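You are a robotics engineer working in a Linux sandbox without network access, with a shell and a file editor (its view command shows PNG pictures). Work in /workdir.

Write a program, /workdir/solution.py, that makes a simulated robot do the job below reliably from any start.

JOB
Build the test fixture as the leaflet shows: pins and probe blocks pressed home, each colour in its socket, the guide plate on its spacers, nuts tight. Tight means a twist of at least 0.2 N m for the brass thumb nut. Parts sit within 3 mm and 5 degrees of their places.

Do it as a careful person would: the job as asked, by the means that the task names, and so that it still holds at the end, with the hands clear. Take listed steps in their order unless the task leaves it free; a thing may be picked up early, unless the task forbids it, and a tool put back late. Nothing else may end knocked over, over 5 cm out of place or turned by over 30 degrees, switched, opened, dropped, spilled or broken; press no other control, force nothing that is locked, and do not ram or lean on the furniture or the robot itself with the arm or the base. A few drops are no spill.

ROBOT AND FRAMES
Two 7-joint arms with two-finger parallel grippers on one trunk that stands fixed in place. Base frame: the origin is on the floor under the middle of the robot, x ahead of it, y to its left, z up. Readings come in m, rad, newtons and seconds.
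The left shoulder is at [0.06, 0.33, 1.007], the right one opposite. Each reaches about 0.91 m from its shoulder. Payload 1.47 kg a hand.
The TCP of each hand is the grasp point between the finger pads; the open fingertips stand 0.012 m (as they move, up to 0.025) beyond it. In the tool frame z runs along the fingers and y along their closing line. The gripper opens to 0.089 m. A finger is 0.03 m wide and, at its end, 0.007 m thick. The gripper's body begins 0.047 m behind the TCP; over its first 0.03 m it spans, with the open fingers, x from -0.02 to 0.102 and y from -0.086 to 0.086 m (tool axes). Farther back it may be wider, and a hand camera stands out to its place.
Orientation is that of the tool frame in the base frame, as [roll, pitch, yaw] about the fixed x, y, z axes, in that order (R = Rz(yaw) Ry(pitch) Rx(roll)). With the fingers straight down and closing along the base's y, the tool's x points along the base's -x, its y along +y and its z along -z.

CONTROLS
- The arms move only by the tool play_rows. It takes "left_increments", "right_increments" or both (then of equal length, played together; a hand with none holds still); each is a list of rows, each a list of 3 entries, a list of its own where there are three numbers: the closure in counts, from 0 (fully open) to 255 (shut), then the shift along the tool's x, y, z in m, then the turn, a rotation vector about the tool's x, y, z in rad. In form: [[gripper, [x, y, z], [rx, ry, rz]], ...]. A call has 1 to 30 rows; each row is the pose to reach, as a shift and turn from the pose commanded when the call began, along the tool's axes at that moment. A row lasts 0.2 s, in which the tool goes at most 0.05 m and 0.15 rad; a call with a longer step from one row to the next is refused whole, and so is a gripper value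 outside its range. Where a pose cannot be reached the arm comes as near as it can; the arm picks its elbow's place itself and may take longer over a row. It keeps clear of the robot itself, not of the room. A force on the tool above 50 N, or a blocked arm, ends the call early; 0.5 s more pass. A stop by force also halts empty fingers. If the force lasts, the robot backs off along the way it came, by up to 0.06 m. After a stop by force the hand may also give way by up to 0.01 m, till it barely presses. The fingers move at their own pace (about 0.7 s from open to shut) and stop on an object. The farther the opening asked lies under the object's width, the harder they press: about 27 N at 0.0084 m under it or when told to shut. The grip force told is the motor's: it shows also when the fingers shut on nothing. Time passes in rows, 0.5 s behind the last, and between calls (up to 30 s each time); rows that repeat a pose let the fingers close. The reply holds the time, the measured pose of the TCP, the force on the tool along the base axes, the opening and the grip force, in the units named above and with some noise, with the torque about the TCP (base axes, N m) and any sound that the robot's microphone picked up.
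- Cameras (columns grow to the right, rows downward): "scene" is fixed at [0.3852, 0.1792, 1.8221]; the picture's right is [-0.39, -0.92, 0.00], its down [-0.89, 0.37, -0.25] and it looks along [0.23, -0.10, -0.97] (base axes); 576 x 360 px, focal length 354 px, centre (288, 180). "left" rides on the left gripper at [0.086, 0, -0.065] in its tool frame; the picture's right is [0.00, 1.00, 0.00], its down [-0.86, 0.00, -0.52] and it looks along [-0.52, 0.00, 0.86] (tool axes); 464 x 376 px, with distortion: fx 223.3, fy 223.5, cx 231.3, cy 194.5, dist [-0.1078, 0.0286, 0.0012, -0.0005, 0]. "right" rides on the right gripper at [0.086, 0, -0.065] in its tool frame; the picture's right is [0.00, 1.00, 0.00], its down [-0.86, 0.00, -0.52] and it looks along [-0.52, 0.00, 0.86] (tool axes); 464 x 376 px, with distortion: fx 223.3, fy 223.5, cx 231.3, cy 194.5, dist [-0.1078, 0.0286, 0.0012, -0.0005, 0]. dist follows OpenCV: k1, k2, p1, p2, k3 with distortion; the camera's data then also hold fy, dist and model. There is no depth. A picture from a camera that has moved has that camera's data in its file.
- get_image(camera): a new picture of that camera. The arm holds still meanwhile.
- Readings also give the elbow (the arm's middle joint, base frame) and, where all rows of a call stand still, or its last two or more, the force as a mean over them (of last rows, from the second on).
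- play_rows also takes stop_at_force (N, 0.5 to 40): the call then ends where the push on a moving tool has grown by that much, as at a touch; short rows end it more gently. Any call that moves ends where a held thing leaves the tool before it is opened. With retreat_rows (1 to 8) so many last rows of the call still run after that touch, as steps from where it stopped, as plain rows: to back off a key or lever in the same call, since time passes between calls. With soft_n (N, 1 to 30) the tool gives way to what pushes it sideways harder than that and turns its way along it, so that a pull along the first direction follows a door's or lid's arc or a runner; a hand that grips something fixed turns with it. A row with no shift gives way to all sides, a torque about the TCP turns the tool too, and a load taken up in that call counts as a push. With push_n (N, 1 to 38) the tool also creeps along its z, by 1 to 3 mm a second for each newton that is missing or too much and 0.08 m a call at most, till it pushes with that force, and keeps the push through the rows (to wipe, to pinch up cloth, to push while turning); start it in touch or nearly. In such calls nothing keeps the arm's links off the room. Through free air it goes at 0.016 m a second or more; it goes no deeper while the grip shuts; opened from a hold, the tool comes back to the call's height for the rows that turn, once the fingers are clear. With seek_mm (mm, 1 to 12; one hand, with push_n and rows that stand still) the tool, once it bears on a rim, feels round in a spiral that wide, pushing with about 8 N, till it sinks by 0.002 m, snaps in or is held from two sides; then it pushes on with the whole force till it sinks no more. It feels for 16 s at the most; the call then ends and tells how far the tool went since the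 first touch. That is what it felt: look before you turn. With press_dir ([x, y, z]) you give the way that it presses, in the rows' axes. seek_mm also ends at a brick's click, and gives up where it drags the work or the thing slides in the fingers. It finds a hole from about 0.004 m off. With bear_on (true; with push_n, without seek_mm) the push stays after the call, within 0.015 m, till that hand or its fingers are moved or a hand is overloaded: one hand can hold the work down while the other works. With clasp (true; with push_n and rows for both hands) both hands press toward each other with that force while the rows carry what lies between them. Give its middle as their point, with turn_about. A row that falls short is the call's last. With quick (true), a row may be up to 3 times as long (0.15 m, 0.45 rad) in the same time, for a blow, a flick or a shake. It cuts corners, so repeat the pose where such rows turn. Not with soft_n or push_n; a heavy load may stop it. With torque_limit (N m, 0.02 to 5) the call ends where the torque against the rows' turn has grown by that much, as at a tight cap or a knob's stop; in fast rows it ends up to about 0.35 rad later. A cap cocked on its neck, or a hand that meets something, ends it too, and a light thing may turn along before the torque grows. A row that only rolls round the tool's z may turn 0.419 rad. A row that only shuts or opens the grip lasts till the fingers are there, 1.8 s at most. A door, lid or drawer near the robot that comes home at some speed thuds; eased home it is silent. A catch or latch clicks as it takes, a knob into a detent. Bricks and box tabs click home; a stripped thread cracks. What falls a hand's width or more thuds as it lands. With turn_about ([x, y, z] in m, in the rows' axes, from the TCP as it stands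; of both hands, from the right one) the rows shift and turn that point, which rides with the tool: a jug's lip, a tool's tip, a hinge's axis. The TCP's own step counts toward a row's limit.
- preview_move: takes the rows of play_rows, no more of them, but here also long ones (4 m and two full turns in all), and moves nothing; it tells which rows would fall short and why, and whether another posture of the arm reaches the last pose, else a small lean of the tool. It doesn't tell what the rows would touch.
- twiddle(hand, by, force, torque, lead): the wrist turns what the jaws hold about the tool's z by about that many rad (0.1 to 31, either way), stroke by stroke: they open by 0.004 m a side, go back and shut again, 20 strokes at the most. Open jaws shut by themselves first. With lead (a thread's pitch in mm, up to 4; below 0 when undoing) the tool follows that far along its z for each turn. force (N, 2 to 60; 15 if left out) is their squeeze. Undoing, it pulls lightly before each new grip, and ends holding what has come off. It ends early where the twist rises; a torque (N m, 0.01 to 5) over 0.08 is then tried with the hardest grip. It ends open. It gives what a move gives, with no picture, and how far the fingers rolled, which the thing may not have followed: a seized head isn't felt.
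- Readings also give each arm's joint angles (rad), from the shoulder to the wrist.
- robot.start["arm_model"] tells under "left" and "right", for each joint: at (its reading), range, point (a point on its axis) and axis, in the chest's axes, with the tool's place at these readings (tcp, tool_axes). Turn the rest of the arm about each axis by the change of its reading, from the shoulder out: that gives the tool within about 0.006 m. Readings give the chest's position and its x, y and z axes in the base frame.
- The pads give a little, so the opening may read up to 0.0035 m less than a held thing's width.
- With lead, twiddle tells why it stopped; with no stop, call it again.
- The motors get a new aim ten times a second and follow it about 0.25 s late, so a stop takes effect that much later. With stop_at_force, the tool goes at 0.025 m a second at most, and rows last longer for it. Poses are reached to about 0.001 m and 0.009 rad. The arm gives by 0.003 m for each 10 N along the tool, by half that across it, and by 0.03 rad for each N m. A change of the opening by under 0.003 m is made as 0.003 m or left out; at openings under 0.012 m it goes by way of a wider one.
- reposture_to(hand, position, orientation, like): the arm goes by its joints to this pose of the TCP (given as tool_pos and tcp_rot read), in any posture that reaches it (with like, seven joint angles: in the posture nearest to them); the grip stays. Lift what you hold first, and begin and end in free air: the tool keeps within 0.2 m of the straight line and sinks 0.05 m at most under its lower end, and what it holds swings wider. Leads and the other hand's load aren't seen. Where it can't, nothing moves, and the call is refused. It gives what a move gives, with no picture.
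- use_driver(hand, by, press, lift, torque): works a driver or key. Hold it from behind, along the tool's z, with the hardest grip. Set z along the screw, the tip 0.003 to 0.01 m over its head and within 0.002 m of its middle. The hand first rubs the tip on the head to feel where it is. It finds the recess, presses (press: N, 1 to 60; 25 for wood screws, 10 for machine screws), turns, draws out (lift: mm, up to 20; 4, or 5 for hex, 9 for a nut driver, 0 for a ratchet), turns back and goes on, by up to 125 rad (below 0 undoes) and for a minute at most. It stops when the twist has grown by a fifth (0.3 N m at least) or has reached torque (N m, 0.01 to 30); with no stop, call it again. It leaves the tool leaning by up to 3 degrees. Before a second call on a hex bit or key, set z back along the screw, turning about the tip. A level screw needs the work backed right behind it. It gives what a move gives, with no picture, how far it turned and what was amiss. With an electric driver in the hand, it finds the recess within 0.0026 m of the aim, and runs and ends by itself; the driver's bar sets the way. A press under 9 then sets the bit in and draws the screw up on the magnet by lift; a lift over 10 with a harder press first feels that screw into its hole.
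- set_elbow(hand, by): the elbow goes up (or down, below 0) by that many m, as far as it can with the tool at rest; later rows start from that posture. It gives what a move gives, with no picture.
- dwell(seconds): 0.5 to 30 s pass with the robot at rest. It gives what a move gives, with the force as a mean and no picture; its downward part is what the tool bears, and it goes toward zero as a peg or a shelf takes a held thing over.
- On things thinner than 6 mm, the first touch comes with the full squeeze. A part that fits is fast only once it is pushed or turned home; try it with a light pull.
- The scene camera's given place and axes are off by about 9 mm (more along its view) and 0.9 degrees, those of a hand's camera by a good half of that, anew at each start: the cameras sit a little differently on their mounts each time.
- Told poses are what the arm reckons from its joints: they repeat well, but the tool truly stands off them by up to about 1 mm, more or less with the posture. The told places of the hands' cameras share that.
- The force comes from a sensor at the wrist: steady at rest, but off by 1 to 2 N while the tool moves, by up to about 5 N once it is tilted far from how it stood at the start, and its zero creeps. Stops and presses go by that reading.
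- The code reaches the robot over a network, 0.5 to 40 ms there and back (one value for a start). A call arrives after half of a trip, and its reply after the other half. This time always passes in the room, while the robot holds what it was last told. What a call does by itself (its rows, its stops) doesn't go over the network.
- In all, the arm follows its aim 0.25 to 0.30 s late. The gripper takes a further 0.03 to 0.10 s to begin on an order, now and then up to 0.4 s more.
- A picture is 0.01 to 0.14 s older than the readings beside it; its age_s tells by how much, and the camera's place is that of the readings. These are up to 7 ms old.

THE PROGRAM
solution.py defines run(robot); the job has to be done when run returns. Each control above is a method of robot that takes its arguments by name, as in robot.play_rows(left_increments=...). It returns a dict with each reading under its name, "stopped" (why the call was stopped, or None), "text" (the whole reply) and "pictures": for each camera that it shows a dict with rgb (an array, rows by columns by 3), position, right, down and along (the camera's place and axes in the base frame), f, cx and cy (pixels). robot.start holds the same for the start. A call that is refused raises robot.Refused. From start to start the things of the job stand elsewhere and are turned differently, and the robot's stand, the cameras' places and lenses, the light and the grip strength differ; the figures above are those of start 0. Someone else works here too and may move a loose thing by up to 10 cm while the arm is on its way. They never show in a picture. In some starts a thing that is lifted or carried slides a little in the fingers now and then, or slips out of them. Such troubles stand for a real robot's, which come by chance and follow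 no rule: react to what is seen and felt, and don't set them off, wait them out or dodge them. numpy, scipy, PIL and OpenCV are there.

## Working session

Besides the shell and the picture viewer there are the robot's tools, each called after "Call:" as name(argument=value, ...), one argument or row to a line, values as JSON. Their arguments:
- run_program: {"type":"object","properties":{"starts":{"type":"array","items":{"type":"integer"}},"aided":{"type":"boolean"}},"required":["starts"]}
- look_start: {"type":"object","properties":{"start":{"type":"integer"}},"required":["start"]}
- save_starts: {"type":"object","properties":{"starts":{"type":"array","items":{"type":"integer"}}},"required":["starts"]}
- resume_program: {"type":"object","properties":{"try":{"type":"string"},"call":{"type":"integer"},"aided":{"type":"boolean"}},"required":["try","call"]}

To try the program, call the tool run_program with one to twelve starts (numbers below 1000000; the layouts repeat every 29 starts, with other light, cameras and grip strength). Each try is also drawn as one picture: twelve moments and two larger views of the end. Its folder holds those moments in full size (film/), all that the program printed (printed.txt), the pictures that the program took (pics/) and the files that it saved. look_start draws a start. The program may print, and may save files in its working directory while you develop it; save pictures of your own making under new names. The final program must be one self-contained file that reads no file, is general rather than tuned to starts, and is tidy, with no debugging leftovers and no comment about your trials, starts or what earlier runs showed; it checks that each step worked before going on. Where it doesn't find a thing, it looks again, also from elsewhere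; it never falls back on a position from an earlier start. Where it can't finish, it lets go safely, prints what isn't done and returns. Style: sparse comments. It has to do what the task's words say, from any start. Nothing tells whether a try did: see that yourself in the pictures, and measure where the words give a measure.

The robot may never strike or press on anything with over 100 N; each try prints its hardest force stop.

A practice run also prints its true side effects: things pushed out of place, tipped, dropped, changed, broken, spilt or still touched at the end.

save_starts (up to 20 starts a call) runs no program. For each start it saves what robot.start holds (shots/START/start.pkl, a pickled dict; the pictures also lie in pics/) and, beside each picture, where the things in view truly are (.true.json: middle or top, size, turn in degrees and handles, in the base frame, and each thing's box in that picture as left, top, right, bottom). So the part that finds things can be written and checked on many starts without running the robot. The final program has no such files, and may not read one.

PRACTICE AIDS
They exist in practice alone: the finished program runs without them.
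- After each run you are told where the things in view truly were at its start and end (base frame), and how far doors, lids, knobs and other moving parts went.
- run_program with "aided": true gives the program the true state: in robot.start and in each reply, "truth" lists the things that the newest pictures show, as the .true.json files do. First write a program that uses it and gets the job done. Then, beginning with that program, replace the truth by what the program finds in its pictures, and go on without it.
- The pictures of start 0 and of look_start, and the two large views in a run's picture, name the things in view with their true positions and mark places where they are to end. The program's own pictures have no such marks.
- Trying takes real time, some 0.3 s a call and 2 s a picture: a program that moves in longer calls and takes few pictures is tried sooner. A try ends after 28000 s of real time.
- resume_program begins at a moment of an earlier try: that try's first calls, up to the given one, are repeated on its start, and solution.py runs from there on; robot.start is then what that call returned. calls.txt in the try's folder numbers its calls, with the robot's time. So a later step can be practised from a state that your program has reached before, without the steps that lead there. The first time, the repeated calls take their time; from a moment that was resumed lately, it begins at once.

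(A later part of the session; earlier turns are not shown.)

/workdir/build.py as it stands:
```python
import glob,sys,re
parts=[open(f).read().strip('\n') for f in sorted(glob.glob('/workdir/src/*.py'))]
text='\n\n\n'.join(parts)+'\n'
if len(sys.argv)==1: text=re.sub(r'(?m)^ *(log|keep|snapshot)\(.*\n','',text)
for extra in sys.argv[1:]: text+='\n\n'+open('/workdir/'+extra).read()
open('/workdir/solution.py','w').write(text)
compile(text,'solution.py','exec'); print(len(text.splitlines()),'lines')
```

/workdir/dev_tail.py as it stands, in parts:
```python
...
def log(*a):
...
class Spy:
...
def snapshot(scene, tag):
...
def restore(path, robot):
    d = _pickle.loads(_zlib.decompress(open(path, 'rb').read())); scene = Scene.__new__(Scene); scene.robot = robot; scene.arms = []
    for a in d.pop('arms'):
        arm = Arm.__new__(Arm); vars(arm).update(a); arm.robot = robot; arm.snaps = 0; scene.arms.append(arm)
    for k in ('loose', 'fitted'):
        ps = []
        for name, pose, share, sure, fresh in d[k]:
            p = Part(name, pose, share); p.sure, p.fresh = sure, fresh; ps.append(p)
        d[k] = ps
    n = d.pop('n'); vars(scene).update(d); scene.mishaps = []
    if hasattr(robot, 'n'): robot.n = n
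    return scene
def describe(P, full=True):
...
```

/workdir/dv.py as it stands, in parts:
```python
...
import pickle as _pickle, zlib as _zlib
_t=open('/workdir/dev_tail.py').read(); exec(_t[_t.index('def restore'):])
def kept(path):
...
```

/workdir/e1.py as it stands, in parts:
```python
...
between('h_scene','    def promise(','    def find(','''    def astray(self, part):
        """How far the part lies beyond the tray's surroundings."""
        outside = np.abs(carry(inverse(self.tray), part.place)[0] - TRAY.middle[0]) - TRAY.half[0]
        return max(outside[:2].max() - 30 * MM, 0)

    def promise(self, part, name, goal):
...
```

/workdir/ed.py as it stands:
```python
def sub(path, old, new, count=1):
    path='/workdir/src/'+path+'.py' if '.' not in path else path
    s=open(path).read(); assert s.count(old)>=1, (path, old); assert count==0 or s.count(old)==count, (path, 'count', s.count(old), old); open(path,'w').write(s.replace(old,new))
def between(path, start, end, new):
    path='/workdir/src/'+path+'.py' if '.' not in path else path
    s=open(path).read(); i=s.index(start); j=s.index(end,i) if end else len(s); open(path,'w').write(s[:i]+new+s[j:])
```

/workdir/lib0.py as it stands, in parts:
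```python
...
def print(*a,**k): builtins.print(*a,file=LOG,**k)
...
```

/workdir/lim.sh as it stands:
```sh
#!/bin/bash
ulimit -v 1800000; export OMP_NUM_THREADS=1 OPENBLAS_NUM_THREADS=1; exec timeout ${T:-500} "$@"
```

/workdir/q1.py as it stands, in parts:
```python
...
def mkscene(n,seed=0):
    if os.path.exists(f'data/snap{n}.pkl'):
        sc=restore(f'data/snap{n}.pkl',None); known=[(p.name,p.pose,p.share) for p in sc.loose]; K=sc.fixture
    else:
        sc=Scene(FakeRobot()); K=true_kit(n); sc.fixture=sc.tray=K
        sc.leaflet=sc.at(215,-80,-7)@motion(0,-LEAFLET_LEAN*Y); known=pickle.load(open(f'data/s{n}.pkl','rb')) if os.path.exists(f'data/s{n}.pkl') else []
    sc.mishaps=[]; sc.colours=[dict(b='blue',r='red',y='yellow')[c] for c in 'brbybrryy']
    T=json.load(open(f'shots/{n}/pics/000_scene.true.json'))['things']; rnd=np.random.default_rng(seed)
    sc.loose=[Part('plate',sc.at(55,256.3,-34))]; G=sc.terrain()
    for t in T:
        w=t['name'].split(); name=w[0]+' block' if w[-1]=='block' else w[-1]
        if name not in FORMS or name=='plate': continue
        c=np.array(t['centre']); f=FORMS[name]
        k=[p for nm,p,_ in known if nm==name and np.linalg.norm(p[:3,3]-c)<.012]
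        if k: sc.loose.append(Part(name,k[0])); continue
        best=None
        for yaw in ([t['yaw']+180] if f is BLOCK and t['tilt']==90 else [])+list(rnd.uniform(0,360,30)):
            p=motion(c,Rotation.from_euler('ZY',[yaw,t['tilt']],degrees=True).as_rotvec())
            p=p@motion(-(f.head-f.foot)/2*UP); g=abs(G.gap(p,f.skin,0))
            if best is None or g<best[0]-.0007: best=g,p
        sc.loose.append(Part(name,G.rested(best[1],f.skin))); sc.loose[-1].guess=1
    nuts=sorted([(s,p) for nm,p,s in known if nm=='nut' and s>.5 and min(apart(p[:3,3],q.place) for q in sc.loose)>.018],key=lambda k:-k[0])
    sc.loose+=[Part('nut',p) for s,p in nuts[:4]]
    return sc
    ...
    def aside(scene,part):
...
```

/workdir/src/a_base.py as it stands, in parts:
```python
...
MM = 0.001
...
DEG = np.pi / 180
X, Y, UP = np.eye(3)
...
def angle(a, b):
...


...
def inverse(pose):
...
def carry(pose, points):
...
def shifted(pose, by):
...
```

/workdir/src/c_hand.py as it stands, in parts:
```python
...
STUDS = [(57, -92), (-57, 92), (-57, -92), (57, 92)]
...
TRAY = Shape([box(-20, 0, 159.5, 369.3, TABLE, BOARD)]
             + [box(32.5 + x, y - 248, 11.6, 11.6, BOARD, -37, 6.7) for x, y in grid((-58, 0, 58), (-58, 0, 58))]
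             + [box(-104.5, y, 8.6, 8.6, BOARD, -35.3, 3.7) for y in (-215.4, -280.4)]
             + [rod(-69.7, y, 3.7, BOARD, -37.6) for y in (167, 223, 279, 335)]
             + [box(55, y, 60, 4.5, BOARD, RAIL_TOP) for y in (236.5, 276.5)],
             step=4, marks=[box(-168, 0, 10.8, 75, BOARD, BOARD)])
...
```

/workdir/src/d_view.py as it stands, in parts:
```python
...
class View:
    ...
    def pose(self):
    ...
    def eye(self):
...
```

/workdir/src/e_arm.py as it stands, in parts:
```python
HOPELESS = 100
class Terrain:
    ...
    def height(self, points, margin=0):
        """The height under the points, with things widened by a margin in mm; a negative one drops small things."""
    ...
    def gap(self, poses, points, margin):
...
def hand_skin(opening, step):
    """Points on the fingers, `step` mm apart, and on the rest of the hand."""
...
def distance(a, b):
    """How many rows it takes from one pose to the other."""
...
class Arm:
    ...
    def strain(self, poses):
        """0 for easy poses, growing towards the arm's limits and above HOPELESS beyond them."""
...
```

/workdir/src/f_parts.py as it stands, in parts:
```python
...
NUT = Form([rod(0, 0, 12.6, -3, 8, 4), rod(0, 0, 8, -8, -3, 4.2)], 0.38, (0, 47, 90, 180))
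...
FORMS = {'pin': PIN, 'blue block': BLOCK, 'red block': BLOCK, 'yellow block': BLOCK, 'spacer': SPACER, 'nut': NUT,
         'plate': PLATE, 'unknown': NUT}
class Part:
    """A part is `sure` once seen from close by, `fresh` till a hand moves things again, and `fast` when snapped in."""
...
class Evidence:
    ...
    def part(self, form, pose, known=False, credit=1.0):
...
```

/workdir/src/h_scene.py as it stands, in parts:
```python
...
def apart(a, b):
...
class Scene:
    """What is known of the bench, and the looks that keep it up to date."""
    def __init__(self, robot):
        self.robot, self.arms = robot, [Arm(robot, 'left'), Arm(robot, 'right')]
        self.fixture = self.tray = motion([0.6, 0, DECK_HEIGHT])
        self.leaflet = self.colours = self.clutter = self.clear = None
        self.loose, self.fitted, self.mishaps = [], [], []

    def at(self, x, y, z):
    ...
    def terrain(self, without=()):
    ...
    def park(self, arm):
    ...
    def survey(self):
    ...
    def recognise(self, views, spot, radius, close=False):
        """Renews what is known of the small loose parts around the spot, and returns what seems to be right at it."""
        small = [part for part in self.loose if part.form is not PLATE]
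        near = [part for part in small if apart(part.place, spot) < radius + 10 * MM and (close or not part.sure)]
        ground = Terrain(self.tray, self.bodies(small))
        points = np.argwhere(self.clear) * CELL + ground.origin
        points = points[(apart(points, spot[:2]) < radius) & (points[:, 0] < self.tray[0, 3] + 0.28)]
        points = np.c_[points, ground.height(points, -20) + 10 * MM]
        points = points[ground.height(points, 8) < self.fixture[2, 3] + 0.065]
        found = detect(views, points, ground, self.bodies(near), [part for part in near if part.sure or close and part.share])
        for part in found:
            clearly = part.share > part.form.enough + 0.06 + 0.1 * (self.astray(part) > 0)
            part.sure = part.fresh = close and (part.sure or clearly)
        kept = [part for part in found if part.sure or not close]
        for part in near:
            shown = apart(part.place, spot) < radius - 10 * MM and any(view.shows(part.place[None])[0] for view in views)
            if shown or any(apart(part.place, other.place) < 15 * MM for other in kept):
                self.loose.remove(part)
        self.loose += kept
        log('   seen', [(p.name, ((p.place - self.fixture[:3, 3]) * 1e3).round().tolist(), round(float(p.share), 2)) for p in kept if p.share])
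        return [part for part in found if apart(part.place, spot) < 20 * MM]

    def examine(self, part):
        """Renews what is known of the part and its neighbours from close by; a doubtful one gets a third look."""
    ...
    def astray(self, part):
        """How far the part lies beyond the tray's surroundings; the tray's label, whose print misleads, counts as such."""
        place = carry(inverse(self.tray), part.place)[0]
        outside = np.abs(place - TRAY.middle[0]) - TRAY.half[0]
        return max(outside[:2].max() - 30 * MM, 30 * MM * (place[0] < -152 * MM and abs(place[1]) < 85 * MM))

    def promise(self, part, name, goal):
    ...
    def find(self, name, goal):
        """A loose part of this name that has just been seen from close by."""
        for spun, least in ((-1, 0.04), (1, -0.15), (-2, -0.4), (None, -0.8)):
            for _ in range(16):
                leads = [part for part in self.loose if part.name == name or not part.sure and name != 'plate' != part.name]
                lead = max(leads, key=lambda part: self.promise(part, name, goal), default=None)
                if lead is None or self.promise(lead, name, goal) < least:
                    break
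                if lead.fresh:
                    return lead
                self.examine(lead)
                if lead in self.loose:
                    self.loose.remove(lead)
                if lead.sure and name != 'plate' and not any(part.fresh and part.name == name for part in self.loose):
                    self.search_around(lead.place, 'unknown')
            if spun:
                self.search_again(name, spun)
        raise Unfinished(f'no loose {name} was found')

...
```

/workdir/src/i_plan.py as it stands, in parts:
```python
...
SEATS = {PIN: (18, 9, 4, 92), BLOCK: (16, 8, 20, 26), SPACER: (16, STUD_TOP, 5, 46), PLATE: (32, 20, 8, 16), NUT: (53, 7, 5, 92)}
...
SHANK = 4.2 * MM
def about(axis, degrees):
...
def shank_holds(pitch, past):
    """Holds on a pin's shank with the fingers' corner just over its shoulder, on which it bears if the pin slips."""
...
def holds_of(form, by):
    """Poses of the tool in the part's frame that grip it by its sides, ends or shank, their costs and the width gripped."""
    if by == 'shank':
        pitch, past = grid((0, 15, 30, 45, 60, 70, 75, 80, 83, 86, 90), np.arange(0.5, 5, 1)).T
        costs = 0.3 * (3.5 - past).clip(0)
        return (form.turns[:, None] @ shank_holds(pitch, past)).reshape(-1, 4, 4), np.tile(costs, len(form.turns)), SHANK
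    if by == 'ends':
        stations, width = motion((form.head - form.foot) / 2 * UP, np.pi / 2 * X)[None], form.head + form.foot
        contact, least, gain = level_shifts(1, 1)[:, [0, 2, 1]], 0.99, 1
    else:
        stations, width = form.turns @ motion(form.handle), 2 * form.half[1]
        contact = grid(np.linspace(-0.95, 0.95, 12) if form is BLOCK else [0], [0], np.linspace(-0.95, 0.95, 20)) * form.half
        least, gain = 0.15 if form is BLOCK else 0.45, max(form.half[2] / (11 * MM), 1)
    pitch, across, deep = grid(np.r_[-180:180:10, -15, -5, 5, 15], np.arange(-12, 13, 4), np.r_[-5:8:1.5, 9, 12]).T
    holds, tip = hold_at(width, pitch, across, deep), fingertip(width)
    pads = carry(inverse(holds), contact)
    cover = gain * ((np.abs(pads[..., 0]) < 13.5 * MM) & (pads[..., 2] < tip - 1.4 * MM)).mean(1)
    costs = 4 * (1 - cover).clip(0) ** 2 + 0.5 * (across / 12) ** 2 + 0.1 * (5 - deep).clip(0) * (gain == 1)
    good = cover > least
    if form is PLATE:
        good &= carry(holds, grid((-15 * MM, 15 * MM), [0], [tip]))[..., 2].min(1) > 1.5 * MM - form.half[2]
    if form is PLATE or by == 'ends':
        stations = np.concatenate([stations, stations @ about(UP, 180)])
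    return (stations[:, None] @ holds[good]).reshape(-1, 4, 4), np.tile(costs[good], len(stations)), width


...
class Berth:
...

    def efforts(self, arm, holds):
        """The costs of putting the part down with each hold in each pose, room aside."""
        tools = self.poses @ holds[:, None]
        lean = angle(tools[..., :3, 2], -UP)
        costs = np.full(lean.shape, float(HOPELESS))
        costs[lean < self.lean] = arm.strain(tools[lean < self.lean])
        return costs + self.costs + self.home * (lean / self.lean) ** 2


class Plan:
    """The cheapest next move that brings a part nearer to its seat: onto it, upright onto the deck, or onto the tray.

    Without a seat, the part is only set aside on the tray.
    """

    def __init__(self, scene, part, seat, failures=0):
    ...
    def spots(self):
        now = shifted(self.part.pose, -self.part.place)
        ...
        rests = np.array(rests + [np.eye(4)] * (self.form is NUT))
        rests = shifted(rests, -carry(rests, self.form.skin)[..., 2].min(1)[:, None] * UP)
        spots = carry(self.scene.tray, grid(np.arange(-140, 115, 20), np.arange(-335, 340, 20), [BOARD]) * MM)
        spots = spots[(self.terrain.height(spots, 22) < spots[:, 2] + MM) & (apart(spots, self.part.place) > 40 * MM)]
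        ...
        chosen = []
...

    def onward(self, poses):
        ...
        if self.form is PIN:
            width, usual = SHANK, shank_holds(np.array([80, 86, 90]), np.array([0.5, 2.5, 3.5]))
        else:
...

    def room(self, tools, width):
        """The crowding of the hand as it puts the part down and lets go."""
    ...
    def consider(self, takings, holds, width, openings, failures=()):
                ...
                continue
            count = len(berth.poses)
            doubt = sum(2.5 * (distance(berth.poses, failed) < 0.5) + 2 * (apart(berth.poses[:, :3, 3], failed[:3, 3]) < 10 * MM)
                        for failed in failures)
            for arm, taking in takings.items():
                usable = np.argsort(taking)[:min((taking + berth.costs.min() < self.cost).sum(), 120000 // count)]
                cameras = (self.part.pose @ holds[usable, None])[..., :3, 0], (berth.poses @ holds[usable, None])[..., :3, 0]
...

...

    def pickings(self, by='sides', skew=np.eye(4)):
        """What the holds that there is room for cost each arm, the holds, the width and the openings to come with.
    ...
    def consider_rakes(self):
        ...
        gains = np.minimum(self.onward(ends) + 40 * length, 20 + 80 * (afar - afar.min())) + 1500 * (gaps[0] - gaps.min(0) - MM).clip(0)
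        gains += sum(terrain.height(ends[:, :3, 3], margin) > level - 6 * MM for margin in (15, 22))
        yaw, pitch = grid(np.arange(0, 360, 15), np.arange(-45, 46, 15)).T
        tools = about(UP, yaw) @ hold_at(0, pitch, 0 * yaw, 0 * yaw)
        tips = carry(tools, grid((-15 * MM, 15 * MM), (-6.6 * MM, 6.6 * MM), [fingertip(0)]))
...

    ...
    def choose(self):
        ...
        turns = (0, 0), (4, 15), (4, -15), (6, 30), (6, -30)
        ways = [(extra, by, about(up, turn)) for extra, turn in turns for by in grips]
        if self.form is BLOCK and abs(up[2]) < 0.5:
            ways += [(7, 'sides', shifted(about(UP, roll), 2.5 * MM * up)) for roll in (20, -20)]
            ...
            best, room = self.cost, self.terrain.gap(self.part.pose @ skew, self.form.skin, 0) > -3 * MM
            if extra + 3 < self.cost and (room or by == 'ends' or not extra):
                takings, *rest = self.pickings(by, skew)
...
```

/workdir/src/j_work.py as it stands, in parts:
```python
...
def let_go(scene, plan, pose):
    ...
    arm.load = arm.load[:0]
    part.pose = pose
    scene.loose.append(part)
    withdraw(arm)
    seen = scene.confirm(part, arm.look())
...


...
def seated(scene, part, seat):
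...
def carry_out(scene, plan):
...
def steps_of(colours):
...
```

```bash
cd /workdir && python3 - <<'EOF'
from ed import *
sub('i_plan',"        costs = 0.3 * (3.5 - past).clip(0)\n","        costs = 0.3 * (3.5 - past).clip(0) + 0.6 * (3 - past - 0.16 * (90 - pitch)).clip(0) ** 2\n")
sub('i_plan',"width, usual = SHANK, shank_holds(np.array([80, 86, 90]), np.array([0.5, 2.5, 3.5]))","width, usual = SHANK, shank_holds(np.array([80, 86, 90]), np.array([0.5, 2.5, 3.5]))")
sub('i_plan',"""        ways = [(extra, by, about(up, turn)) for extra, turn in turns for by in grips]
""","""        off_tray = self.part.place[2] < self.terrain.board + 3 * MM  # a pin that escapes there may roll off the table
        ways = [(extra + 6 * (by == 'shank' and off_tray), by, about(up, turn)) for extra, turn in turns for by in grips]
""")
sub('i_plan',"if extra + 3 < self.cost and (room or by == 'ends' or not extra):","if extra + 3 < self.cost and (room or distance(skew, np.eye(4)) < 0.1):")
sub('i_plan',"""        gains += sum(terrain.height(ends[:, :3, 3], margin) > level - 6 * MM for margin in (15, 22))
""","""        gains += sum(terrain.height(ends[:, :3, 3], margin) > level - 6 * MM for margin in (15, 22))
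        gains += 30 * (ends[:, 0, 3] < min(part.place[0], self.scene.tray[0, 3] - 150 * MM))
""")
sub('h_scene',"""        \"\"\"How far the part lies beyond the tray's surroundings; the tray's label, whose print misleads, counts as such.\"\"\"
        place = carry(inverse(self.tray), part.place)[0]
        outside = np.abs(place - TRAY.middle[0]) - TRAY.half[0]
        return max(outside[:2].max() - 30 * MM, 30 * MM * (place[0] < -152 * MM and abs(place[1]) < 85 * MM))
""","""        \"\"\"How far the part lies beyond the tray's surroundings.\"\"\"
        outside = np.abs(carry(inverse(self.tray), part.place)[0] - TRAY.middle[0]) - TRAY.half[0]
        return max(outside[:2].max() - 30 * MM, 0)
""")
sub('h_scene',"clearly = part.share > part.form.enough + 0.06 + 0.1 * (self.astray(part) > 0)","clearly = part.share > part.form.enough + self.caution * (0.06 + 0.1 * (self.astray(part) > 0))")
sub('h_scene',"self.loose, self.fitted, self.mishaps = [], [], []","self.loose, self.fitted, self.mishaps, self.caution = [], [], [], 1.0")
sub('h_scene',"for spun, least in ((-1, 0.04), (1, -0.15), (-2, -0.4), (None, -0.8)):","for spun, least, self.caution in ((-1, 0.04, 1), (1, -0.15, 0.7), (-2, -0.4, 0.4), (None, -0.8, 0.2)):")
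sub('dev_tail.py',"scene.mishaps = []","scene.mishaps = []; scene.caution = 1")
EOF
(./lim.sh python3 q1.py 0 1 2 3 4 5 6 7 8 9 10 11 12 13 14 > v/q1a.txt 2>&1 &) ; ./lim.sh python3 q1.py 15 16 17 18 19 20 21 22 23 24 25 26 27 28 > v/q1b.txt 2>&1
```

```text
(no output)
```

```bash
cd /workdir && sleep 20; cat v/q1a.txt v/q1b.txt | sed 's/ mem [0-9]*//; s/ block//' | cut -c1-170
```

```text
0 [0.69 0.03] moves 31 cpu 55
   aside red [122.  68.] lR7.0
   aside yellow [   4. -148.] rR5.3
1 [ 0.64 -0.12] moves 30 cpu 44
2 [0.69 0.03] moves 34 cpu 88
   nut [-114, 392]->(57, 92): lRAKE30.4[43.  0.] lRAKE31.2[42. 11.] lRAKE31.1[43.  0.] lRAKE31.0[ 42. -11.] lRAKE32.7[30.  0.] lRAKE33.1[19.  0.]
3 [ 0.59 -0.07] moves 33 cpu 124
   pin [-206, -146]->(20, 70): lG8.0
   nut [-169, 287]->(-57, 92): rRAKE30.0[42. 11.] rRAKE30.0[42. 11.] rRAKE30.8[43.  0.] lRAKE30.8[37. 21.] lRAKE30.0[42. 11.] lRAKE30.0[37. 21.]
4 [ 0.54 -0.07] moves 30 cpu 61
5 [ 0.54 -0.17] moves 31 cpu 63
15 [0.69 0.03] moves 35 cpu 83
   aside yellow [105.  96.] lRAKE33.0 lR8.8skew30
   aside red [132. -91.] rR7.0
   pin [-199, -28]->(20, 70): lG7.6
   nut [-132, 120]->(57, -92): lRAKE30.0[30. 30.] lRAKE31.6[ 42. -11.] lRAKE30.9[42. 11.] lRAKE30.5[37. 21.] lRAKE30.3[22. 37.] lRAKE31.5[42. 11.]
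16 [ 0.64 -0.07] moves 38 cpu 79
   nut [-129, 65]->(57, -92): lRAKE30.1[ 22. -37.] lRAKE30.8[ -0. -43.] lRAKE31.0[ -0. -43.] lRAKE31.6[ -0. -43.] lRAKE30.8[ 11. -42.] lRAKE31.7[ 30. -30.]
17 [0.54 0.03] moves 32 cpu 70
18 [ 0.64 -0.02] moves 25 cpu 57
   aside yellow [  52. -153.] rR5.0
19 [ 0.54 -0.02] moves 38 cpu 131
   nut [-127, 224]->(-57, 92): lRAKE30.7[30. 30.] lRAKE30.5[43.  0.] lRAKE30.3[37. 21.] lRAKE31.6[11. 42.] lRAKE30.1[42. 11.] lRAKE30.0[42. 11.]
```

```bash
cd /workdir && cat lim.sh; cat > q8.py <<'EOF'
from q1 import *
for n in (2,3,15,16,19):
    sc=mkscene(n)
    print(n,[(((p.place-sc.fixture[:3,3])*1e3).round().tolist(), round(float(np.degrees(np.arccos(p.pose[2,2].clip(-1,1)))))) for p in sc.loose if p.name=='nut'])
EOF
./lim.sh python3 q8.py
```

```text
#!/bin/bash
ulimit -v 1800000; export OMP_NUM_THREADS=1 OPENBLAS_NUM_THREADS=1; exec timeout ${T:-500} "$@"
2 [([-114.0, 392.0, -45.0], 180), ([-173.0, 23.0, -36.0], 9), ([-45.0, 228.0, -37.0], 0), ([-179.0, 165.0, -37.0], 0)]
3 [([-196.0, 46.0, -46.0], 0), ([-169.0, 287.0, -37.0], 180)]
15 [([-90.0, 238.0, -37.0], 0), ([-132.0, 120.0, -37.0], 180), ([-176.0, 307.0, -37.0], 0)]
16 [([-129.0, 65.0, -38.0], 180), ([-136.0, 163.0, -38.0], 0), ([-176.0, 44.0, -37.0], 0), ([-190.0, 169.0, -43.0], 11)]
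19 [([-127.0, 224.0, -37.0], 180), ([-128.0, -31.0, -38.0], 0), ([-175.0, 251.0, -37.0], 0), ([-152.0, 349.0, -37.0], 0)]
```

```bash
cd /workdir && cat > q8.py <<'EOF'
from q1 import *
sc=mkscene(19)
sc.loose=[p for p in sc.loose if p.name=='nut']
steps=steps_of(sc.colours)
sc.fitted=[Part(name, sc.at(*seat, SEATS[FORMS[name]][0])) for name,seat in steps[:16]]
part=sc.loose[0]; print(part.pose)
P=Plan(sc,part,STUDS[1]); tk,holds,w,op=P.pickings()
tools=part.pose@holds; lean=np.degrees(angle(tools[:,:3,2],-UP))
for a,t in tk.items(): print(a.name,[(l,round(float(t[np.abs(lean-l)<3].min(initial=99)),1)) for l in (0,10,20,30,40,50)])
print(describe(P.choose()))
for b in P.berths: print(len(b.poses), np.unique(b.poses[:,2,2].round()), [b.costs[np.abs(b.poses[:,2,2]-z)<.1].min(initial=99) for z in (0,1)])
EOF
./lim.sh python3 q8.py
```

```text
[[-0.11 -0.99  0.    0.42]
 [-0.99  0.11 -0.    0.2 ]
 [ 0.   -0.   -1.    0.77]
 [ 0.    0.    0.    1.  ]]
left [(0, 0.7), (10, 0.8), (20, 1.0), (30, 1.0), (40, 1.2), (50, 1.9)]
right [(0, 0.4), (10, 0.8), (20, 1.0), (30, 1.0), (40, 1.2), (50, 1.2)]
rRAKE30.3[a180 x13 d-6t]
24 [1.] [np.float64(99.0), np.float64(0.0)]
360 [0. 1.] [np.float64(6.1128679747765915), np.float64(3.1924386634833968)]
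```

```bash
cd /workdir && python3 - <<'EOF'
from ed import *
between('i_plan',"    def efforts(self, arm, holds):","class Plan:",'''    def floors(self, holds):
        """The costs of putting the part down with each hold in each pose, the arm and its room aside."""
        lean = np.arccos(np.clip(-holds[:, :3, 2] @ self.poses[:, 2, :3].T, -1, 1))
        return self.costs + HOPELESS * (lean > self.lean) + self.home * (lean / self.lean) ** 2

    def efforts(self, arm, holds):
        costs = self.floors(holds)
        hold, pose = np.nonzero(costs < HOPELESS)
        costs[hold, pose] += arm.strain(self.poses[pose] @ holds[hold])
        return costs


''')
sub('i_plan',"""            count = len(berth.poses)
""","""            count, floors = len(berth.poses), berth.floors(holds).min(1, initial=HOPELESS)
""")
sub('i_plan',"usable = np.argsort(taking)[:min((taking + berth.costs.min() < self.cost).sum(), 120000 // count)]","usable = np.argsort(taking + floors)[:min((taking + floors < self.cost).sum(), 120000 // (count + 1))]")
EOF
time ./lim.sh python3 q8.py | tail -3; (T=1100 ./lim.sh python3 q1.py 2 3 6 7 8 9 10 11 12 13 14 > v/q1a.txt 2>&1 &) ; T=560 ./lim.sh python3 q1.py 15 16 19 20 21 22 23 24 25 26 27 28 > v/q1b.txt 2>&1; cat v/q1a.txt v/q1b.txt | sed 's/ mem [0-9]*//; s/ block//' | cut -c1-170
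```

```text
rRAKE30.3[a180 x13 d-6t]
24 [1.] [np.float64(99.0), np.float64(0.0)]
360 [0. 1.] [np.float64(6.1128679747765915), np.float64(3.1924386634833968)]
2 [0.69 0.03] moves 34 cpu 65
   nut [-114, 392]->(57, 92): lRAKE30.4[43.  0.] lRAKE31.2[42. 11.] lRAKE31.1[43.  0.] lRAKE31.0[ 42. -11.] lRAKE32.7[30.  0.] lRAKE33.1[19.  0.]
3 [ 0.59 -0.07] moves 33 cpu 110
   pin [-206, -146]->(20, 70): lG8.0
   nut [-169, 287]->(-57, 92): rRAKE30.0[42. 11.] rRAKE30.0[42. 11.] rRAKE30.8[43.  0.] lRAKE30.8[37. 21.] lRAKE30.0[42. 11.] lRAKE30.0[37. 21.]
6 [ 0.64 -0.07] moves 37 cpu 103
   aside yellow [156. -26.] rR10.5skew30
   nut [-72, 385]->(57, 92): lRAKE30.1[42. 11.] lRAKE30.0[43.  0.] lRAKE30.0[43.  0.] lRAKE30.0[43.  0.] lRAKE30.0[42. 11.] lRAKE30.1[ 10. -16.]
7 [ 0.69 -0.07] moves 43 cpu 153
   nut [-45, 188]->(57, -92): lRAKE30.2[11. 42.] lRAKE30.5[ 0. 43.] lRAKE30.7[ 0. 43.] lRAKE30.0[30. 30.] lRAKE30.0[30. 30.] lRAKE30.0[30. 30.]
   nut [-195, 211]->(-57, 92): lRAKE33.5[ 0. 43.] lRAKE33.8[ 0. 43.] lRAKE34.2[ 0. 43.] lRAKE34.7[ 0. 43.] lRAKE35.2[ 0. 19.] lRAKE35.6[ -0. -19.]
8 [ 0.54 -0.12] moves 33 cpu 110
   nut [-195, 304]->(-57, 92): rRAKE34.1[ 0. 43.] rRAKE34.4[ 0. 43.] rRAKE30.2[37. 21.] rRAKE30.0[43.  0.] rRAKE30.6[42. 11.] rRAKE30.6[43.  0.]
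15 [0.69 0.03] moves 35 cpu 80
   aside yellow [105.  96.] lRAKE33.0 lR8.8skew30
   aside red [132. -91.] rR7.0
   pin [-199, -28]->(20, 70): lG7.6
   nut [-132, 120]->(57, -92): lRAKE30.0[30. 30.] lRAKE31.6[ 42. -11.] lRAKE30.9[42. 11.] lRAKE30.5[37. 21.] lRAKE30.3[22. 37.] lRAKE31.5[42. 11.]
16 [ 0.64 -0.07] moves 38 cpu 94
   nut [-129, 65]->(57, -92): lRAKE30.1[ 22. -37.] lRAKE30.8[ -0. -43.] lRAKE31.0[ -0. -43.] lRAKE31.6[ -0. -43.] lRAKE30.8[ 11. -42.] lRAKE31.7[ 30. -30.]
19 [ 0.54 -0.02] moves 38 cpu 134
   nut [-127, 224]->(-57, 92): lRAKE30.7[30. 30.] lRAKE30.5[43.  0.] lRAKE30.3[37. 21.] lRAKE31.6[11. 42.] lRAKE30.1[42. 11.] lRAKE30.0[42. 11.]
20 [ 0.69 -0.02] moves 45 cpu 175
   aside blue [131.  -4.] rR4.7
   nut [-115, 110]->(57, -92): lRAKE30.1[30. 30.] lRAKE31.5[43.  0.] lRAKE32.0[43.  0.] lRAKE32.5[43.  0.] lRAKE33.1[19.  0.] lRAKE33.4[19.  0.]
   nut [-132, 365]->(-57, 92): lRAKE30.0[43.  0.] lRAKE31.0[ 42. -11.] lRAKE30.0[43.  0.] lRAKE30.0[43.  0.] lRAKE30.0[43.  0.] lRAKE30.0[ 16. -10.]
   nut [-46, 389]->(-57, -92): lRAKE30.2[43.  0.] lRAKE31.3[42. 11.] lRAKE31.6[29. -8.] lRAKE32.9[19.  0.] lRAKE33.2[19.  0.] lRAKE33.3[-19.   0.]
real	0m12.190s
user	0m11.555s
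sys	0m0.613s
```

```bash
cd /workdir && pkill -f q1.py; cat >> q8.py <<'EOF'
b=P.berths[-1]; fl=b.floors(holds).min(1); arm=sc.arms[1]; t=tk[arm]+fl; o=np.argsort(t)[:333]; print('n',(t<50).sum(), t[o[[0,100,300]]], np.unique(lean[o].round()))
e=b.efforts(arm,holds[o])+tk[arm][o,None]; print(np.sort(e.ravel())[[0,100,1000]])
idx=np.argsort(e.ravel())[:3000]; tl=b.poses[idx%len(b.poses)]@holds[o[idx//len(b.poses)]]
r=P.room(tl,w); print(r.min(), (r<50).mean())
f,bd=hand_skin(w,4); print(np.sort(P.terrain.gap(tl,f,2))[-3:], np.sort(P.terrain.gap(tl,bd,6))[-3:])
print(b.poses[0], sc.fixture[2,3]-.046)
EOF
./lim.sh python3 q8.py | tail -9
```

```text
360 [0. 1.] [np.float64(6.1128679747765915), np.float64(3.1924386634833968)]
n 29 [  7.29 103.77 104.18] [ 0. 10. 20. 40. 50.]
[ 7.29  7.57 30.32]
140.0 0.0
[-0.01 -0.01 -0.01] [0.03 0.03 0.03]
[[ 0.    0.    1.    0.4 ]
 [ 0.   -1.    0.    0.02]
 [ 1.    0.    0.    0.77]
 [ 0.    0.    0.    1.  ]] 0.758
```

```bash
cd /workdir && python3 - <<'EOF'
from ed import *
sub('i_plan',"""        rests = shifted(rests, -carry(rests, self.form.skin)[..., 2].min(1)[:, None] * UP)
""","""        over = 11 * MM * (self.form is NUT and now[2, 2] < -0.5)  # fingers that turn a nut over stand out below it
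        rests = shifted(rests, (over - carry(rests, self.form.skin)[..., 2].min(1))[:, None] * UP)
""")
sub('j_work',"""    part.pose = pose
    scene.loose.append(part)
""","""    part.pose = pose = shifted(pose, -max(plan.terrain.gap(pose, part.form.skin, 0), 0) * UP)
    scene.loose.append(part)
""")
EOF
time ./lim.sh python3 q8.py | sed -n '7,13p'
```

```text
rR8.0[a-130 x-10 d6]
24 [1.] [np.float64(99.0), np.float64(0.0)]
360 [0. 1.] [np.float64(6.1128679747765915), np.float64(3.1857606513684775)]
n 29 [  7.29 103.76 104.18] [ 0. 10. 20. 40. 50.]
[ 7.29  7.52 29.27]
0.0 0.010666666666666666
[0. 0. 0.] [0.04 0.05 0.05]
real	0m17.116s
user	0m11.710s
sys	0m1.246s
```

```bash
cd /workdir && sed -i "s/sc.loose+=\[Part('nut',p) for s,p in nuts\[:4\]\]/sc.loose+=[Part('nut',p if p[2,2]>-.5 else motion(p[:3,3])) for s,p in nuts[:4]]/" q1.py && (T=1500 ./lim.sh python3 q1.py 9 10 11 12 13 14 21 22 23 24 25 26 27 28 > v/q1a.txt 2>&1 &) ; cat > dev_flip.py <<'EOF'
def run(robot):
    spy = Spy(robot); scene = Scene(spy); scene.survey()
    try:
        snapshot(scene, 0)
        for lead in sorted([p for p in scene.loose if p.name == 'nut'], key=lambda p: abs(p.pose[2, 2])):
            scene.examine(lead)
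            part = min(scene.loose, key=lambda p: apart(p.place, lead.place))
            if part.name == 'nut' and abs(part.pose[2, 2]) < 0.3: break
        plan = Plan(scene, part, None)
        b = plan.berths[0]; up = b.poses[:, 2, 2] > 0.9
        b.poses, b.costs = shifted(b.poses[up] @ about(X, 180), 9 * MM * UP), b.costs[up]
        carry_out(scene, plan.choose())
        for k in range(5):
            for p in scene.loose: p.fresh = False
            scene.examine(part)
            part = min(scene.loose, key=lambda p: apart(p.place, part.place) + (p.name != 'nut'))
            log('   FOUND', round(float(angle(part.pose[:3, 2], UP) / DEG)), part.share, [(t['centre'], t['tilt']) for t in spy.truth or [] if 'nut' in t['name'] and apart(np.array(t['centre']), part.place) < .05])
            if seated(scene, part, STUDS[1]): break
            carry_out(scene, Plan(scene, part, STUDS[1]).choose())
        for arm in scene.arms: scene.park(arm)
    except Exception as e:
        log(_tb.format_exc()); print('FAILED', repr(e)[:200])
EOF
python3 build.py dev_tail.py dev_flip.py && python3 -c "import solution" && rm -f log.txt kept.pkl
```

```text
1975 lines
```

Call:
run_program(
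  starts=[30,32,37],
  aided=true,
)

```text
start 30: the program ran to its end; ended at 260 s after 135 calls; force stops 0; side effects: none; picture: runs/038_start30/film.png
truly, at the start (base frame, m): green guide plate middle [0.7, 0.136, 0.784], turned -90.0 degrees; white spacer middle [0.548, 0.264, 0.766], turned 0.0 degrees; white spacer middle [0.523, 0.11, 0.774], turned 144.0 degrees; white spacer middle [0.52, -0.225, 0.774], turned 43.0 degrees; white spacer middle [0.538, -0.036, 0.774], turned 18.0 degrees; blue probe block middle [0.447, -0.412, 0.76], turned 160.0 degrees; red probe block middle [0.673, -0.48, 0.767], turned 91.0 degrees; blue probe block middle [0.669, -0.266, 0.767], turned -38.0 degrees; yellow probe block middle [0.577, -0.387, 0.767], turned 28.0 degrees; blue probe block middle [0.671, -0.332, 0.767], turned -179.0 degrees; red probe block middle [0.446, -0.274, 0.759], turned 147.0 degrees; red probe block middle [0.576, -0.503, 0.759], turned 10.0 degrees; yellow probe block middle [0.576, -0.428, 0.767], turned 151.0 degrees; yellow probe block middle [0.469, -0.159, 0.767], turned 179.0 degrees; tooling pin middle [0.745, -0.469, 0.765], turned 165.0 degrees; tooling pin middle [0.756, -0.243, 0.765], turned 142.0 degrees
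truly, at the end (base frame, m): green guide plate middle [0.7, 0.136, 0.784], turned -90.0 degrees; white spacer middle [0.548, 0.264, 0.766], turned 0.0 degrees; white spacer middle [0.523, 0.11, 0.774], turned 144.0 degrees; white spacer middle [0.52, -0.225, 0.774], turned 42.0 degrees; white spacer middle [0.538, -0.036, 0.774], turned 18.0 degrees; blue probe block middle [0.447, -0.412, 0.76], turned 160.0 degrees; red probe block middle [0.673, -0.48, 0.767], turned 91.0 degrees; blue probe block middle [0.669, -0.266, 0.767], turned -38.0 degrees; yellow probe block middle [0.577, -0.387, 0.767], turned 28.0 degrees; blue probe block middle [0.671, -0.332, 0.767], turned -179.0 degrees; red probe block middle [0.446, -0.274, 0.759], turned 147.0 degrees; red probe block middle [0.576, -0.503, 0.759], turned 10.0 degrees; yellow probe block middle [0.576, -0.428, 0.767], turned 151.0 degrees; yellow probe block middle [0.469, -0.159, 0.767], turned -178.0 degrees; tooling pin middle [0.744, -0.469, 0.765], turned 176.0 degrees; tooling pin middle [0.755, -0.242, 0.765], turned 149.0 degrees

start 32: the program ran to its end; ended at 316 s after 158 calls; force stops 0; side effects: none; picture: runs/038_start32/film.png
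truly, at the start (base frame, m): green guide plate middle [0.65, 0.186, 0.784], turned -90.0 degrees; white spacer middle [0.421, 0.296, 0.774], turned -85.0 degrees; white spacer middle [0.719, 0.044, 0.774], turned -126.0 degrees; white spacer middle [0.446, 0.257, 0.774], turned -14.0 degrees; white spacer middle [0.444, 0.099, 0.774], turned 179.0 degrees; blue probe block middle [0.479, -0.053, 0.767], turned -2.0 degrees; red probe block middle [0.49, -0.246, 0.767], turned 110.0 degrees; blue probe block middle [0.73, -0.208, 0.767], turned -102.0 degrees; yellow probe block middle [0.553, 0.077, 0.767], turned 77.0 degrees; blue probe block middle [0.397, -0.189, 0.762], turned 176.0 degrees; red probe block middle [0.501, -0.417, 0.767], turned 111.0 degrees; red probe block middle [0.694, -0.238, 0.767], turned -14.0 degrees; yellow probe block middle [0.724, -0.295, 0.767], turned 130.0 degrees; yellow probe block middle [0.756, -0.402, 0.759], turned -40.0 degrees; tooling pin middle [0.389, -0.223, 0.757], turned -6.0 degrees; tooling pin middle [0.555, -0.439, 0.765], turned 79.0 degrees
truly, at the end (base frame, m): green guide plate middle [0.65, 0.186, 0.784], turned -90.0 degrees; white spacer middle [0.421, 0.296, 0.774], turned -85.0 degrees; white spacer middle [0.719, 0.044, 0.774], turned -126.0 degrees; white spacer middle [0.446, 0.257, 0.774], turned -14.0 degrees; white spacer middle [0.444, 0.099, 0.774], turned 179.0 degrees; blue probe block middle [0.479, -0.053, 0.767], turned -2.0 degrees; red probe block middle [0.49, -0.246, 0.767], turned 110.0 degrees; blue probe block middle [0.73, -0.208, 0.767], turned -103.0 degrees; yellow probe block middle [0.553, 0.077, 0.767], turned 77.0 degrees; blue probe block middle [0.397, -0.189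, 0.762], turned 176.0 degrees; red probe block middle [0.501, -0.417, 0.767], turned 111.0 degrees; red probe block middle [0.694, -0.238, 0.767], turned -14.0 degrees; yellow probe block middle [0.724, -0.295, 0.767], turned 130.0 degrees; yellow probe block middle [0.756, -0.402, 0.759], turned -40.0 degrees; tooling pin middle [0.389, -0.223, 0.757], turned -6.0 degrees; tooling pin middle [0.555, -0.438, 0.765], turned 87.0 degrees

start 37: the program ran to its end; ended at 312 s after 150 calls; force stops 0; side effects: none; picture: runs/038_start37/film.png
truly, at the start (base frame, m): green guide plate middle [0.6, 0.136, 0.784], turned -90.0 degrees; white spacer middle [0.428, 0.146, 0.774], turned -54.0 degrees; white spacer middle [0.372, 0.265, 0.766], turned -35.0 degrees; white spacer middle [0.462, 0.268, 0.766], turned -173.0 degrees; white spacer middle [0.402, -0.07, 0.774], turned 77.0 degrees; blue probe block middle [0.665, -0.462, 0.767], turned -144.0 degrees; red probe block middle [0.597, -0.279, 0.767], turned -68.0 degrees; blue probe block middle [0.406, -0.45, 0.767], turned 68.0 degrees; yellow probe block middle [0.396, -0.392, 0.767], turned 38.0 degrees; blue probe block middle [0.453, -0.289, 0.767], turned 162.0 degrees; red probe block middle [0.482, -0.455, 0.767], turned -91.0 degrees; red probe block middle [0.354, -0.408, 0.761], turned -173.0 degrees; yellow probe block middle [0.495, -0.273, 0.767], turned -72.0 degrees; yellow probe block middle [0.419, -0.152, 0.767], turned 176.0 degrees; tooling pin middle [0.478, -0.336, 0.765], turned 130.0 degrees; tooling pin middle [0.473, -0.494, 0.765], turned 17.0 degrees
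truly, at the end (base frame, m): green guide plate middle [0.6, 0.136, 0.784], turned -90.0 degrees; white spacer middle [0.428, 0.146, 0.774], turned -54.0 degrees; white spacer middle [0.372, 0.265, 0.766], turned -35.0 degrees; white spacer middle [0.462, 0.268, 0.766], turned -173.0 degrees; white spacer middle [0.402, -0.07, 0.774], turned 77.0 degrees; blue probe block middle [0.665, -0.462, 0.767], turned -144.0 degrees; red probe block middle [0.597, -0.279, 0.767], turned -68.0 degrees; blue probe block middle [0.406, -0.45, 0.767], turned 68.0 degrees; yellow probe block middle [0.396, -0.392, 0.767], turned 38.0 degrees; blue probe block middle [0.453, -0.289, 0.767], turned 162.0 degrees; red probe block middle [0.482, -0.455, 0.767], turned -91.0 degrees; red probe block middle [0.354, -0.408, 0.761], turned -173.0 degrees; yellow probe block middle [0.495, -0.273, 0.767], turned -72.0 degrees; yellow probe block middle [0.419, -0.152, 0.767], turned 176.0 degrees; tooling pin middle [0.478, -0.336, 0.765], turned 130.0 degrees; tooling pin middle [0.473, -0.494, 0.765], turned 17.0 degrees
```

```bash
cd /workdir; ls runs | tail; cat v/q1a.txt | cut -c1-220 | tail -80
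```

```text
036_start6
037_start58
037_start59
037_start65
037_start69
037_start71
037_start83
038_start30
038_start32
038_start37
9 [ 0.59 -0.02] moves 33 cpu 77 mem 206
10 [ 0.59 -0.02] moves 29 cpu 73 mem 206
11 [ 0.69 -0.12] moves 34 cpu 133 mem 214
   aside blue block [109. 114.] lR13.1skew20
   aside red block [122.  -4.] rR7.6skew15
12 [ 0.64 -0.07] moves 31 cpu 139 mem 214
   aside yellow block [ -19. -135.] rR8.1skew15
   aside red block [134. -93.] rR6.8skew15
   pin [-9, -213]->(20, 70): rRAKE21.7[-42. -11.] rR5.2 lG2.5
13 [ 0.54 -0.07] moves 30 cpu 78 mem 214
   pin [96, -380]->(-20, -70): rG15.5skew15
14 [ 0.59 -0.12] moves 31 cpu 68 mem 214
21 [0.64 0.03] moves 28 cpu 90 mem 215
   aside blue block [ 107. -108.] rR6.2skew15
   ?pin [-200, -152]->(20, 70): lG8.7
22 [ 0.59 -0.12] moves 27 cpu 69 mem 215
```

```bash
cd /workdir; cat lg.sh; for s in 30 32 37; do echo == $s; grep -E "FOUND|>> plan|Stopped|built" runs/038_start$s/log.txt | cut -c1-250 | head -30; done
```

```text
#!/bin/bash
# usage: lg.sh run from to  -> compact log
sed -n "/^== $2 /,/^== ${3:-zzz} /p" runs/$1/log.txt | grep -v "spot \|pic \|set_\|truth " | sed 's/ q=\[[^]]*\]//; s/stopped in row [0-9]* ([a-z]* hand): //; s/; the commanded.*one//; s/the force on the tool changed.*/FORCE/; s/press_dir=\[[^]]*\] //' | cut -c1-${W:-150} | if [ -z "$V" ]; then grep -v "^  #"; else cat; fi
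== 30
>> plan nut [-126.  294.  -38.] rRAKE30.1[a0 x29 d-6t]
   FOUND 0 0.748831399638565 []
>> plan nut [-100.  306.  -38.] rG0.1[a5 x-0 d5]
   FOUND 1 0.5971341447933161 []
== 32
>> plan nut [-195.   46.  -46.] rRAKE34.5[a0 x29 d-6t]
   FOUND 11 0.5258617129619416 []
>> plan nut [-197.   36.  -46.] rG3.1[a10 x12 d2t]
   FOUND 2 0.5405788570348675 []
== 37
>> plan nut [-194.  224.  -41.] rRAKE32.3[a90 x4 d-10t]
   FOUND 0 0.6470775877921797 []
>> plan nut [-196.  305.  -45.] rRAKE15.0[a-15 x34 d-1t]
   FOUND 0 0.6339313519463282 []
>> plan nut [-193.  303.  -46.] rG1.0[a20 x-13 d2]
   FOUND 2 0.493678525915179 []
```

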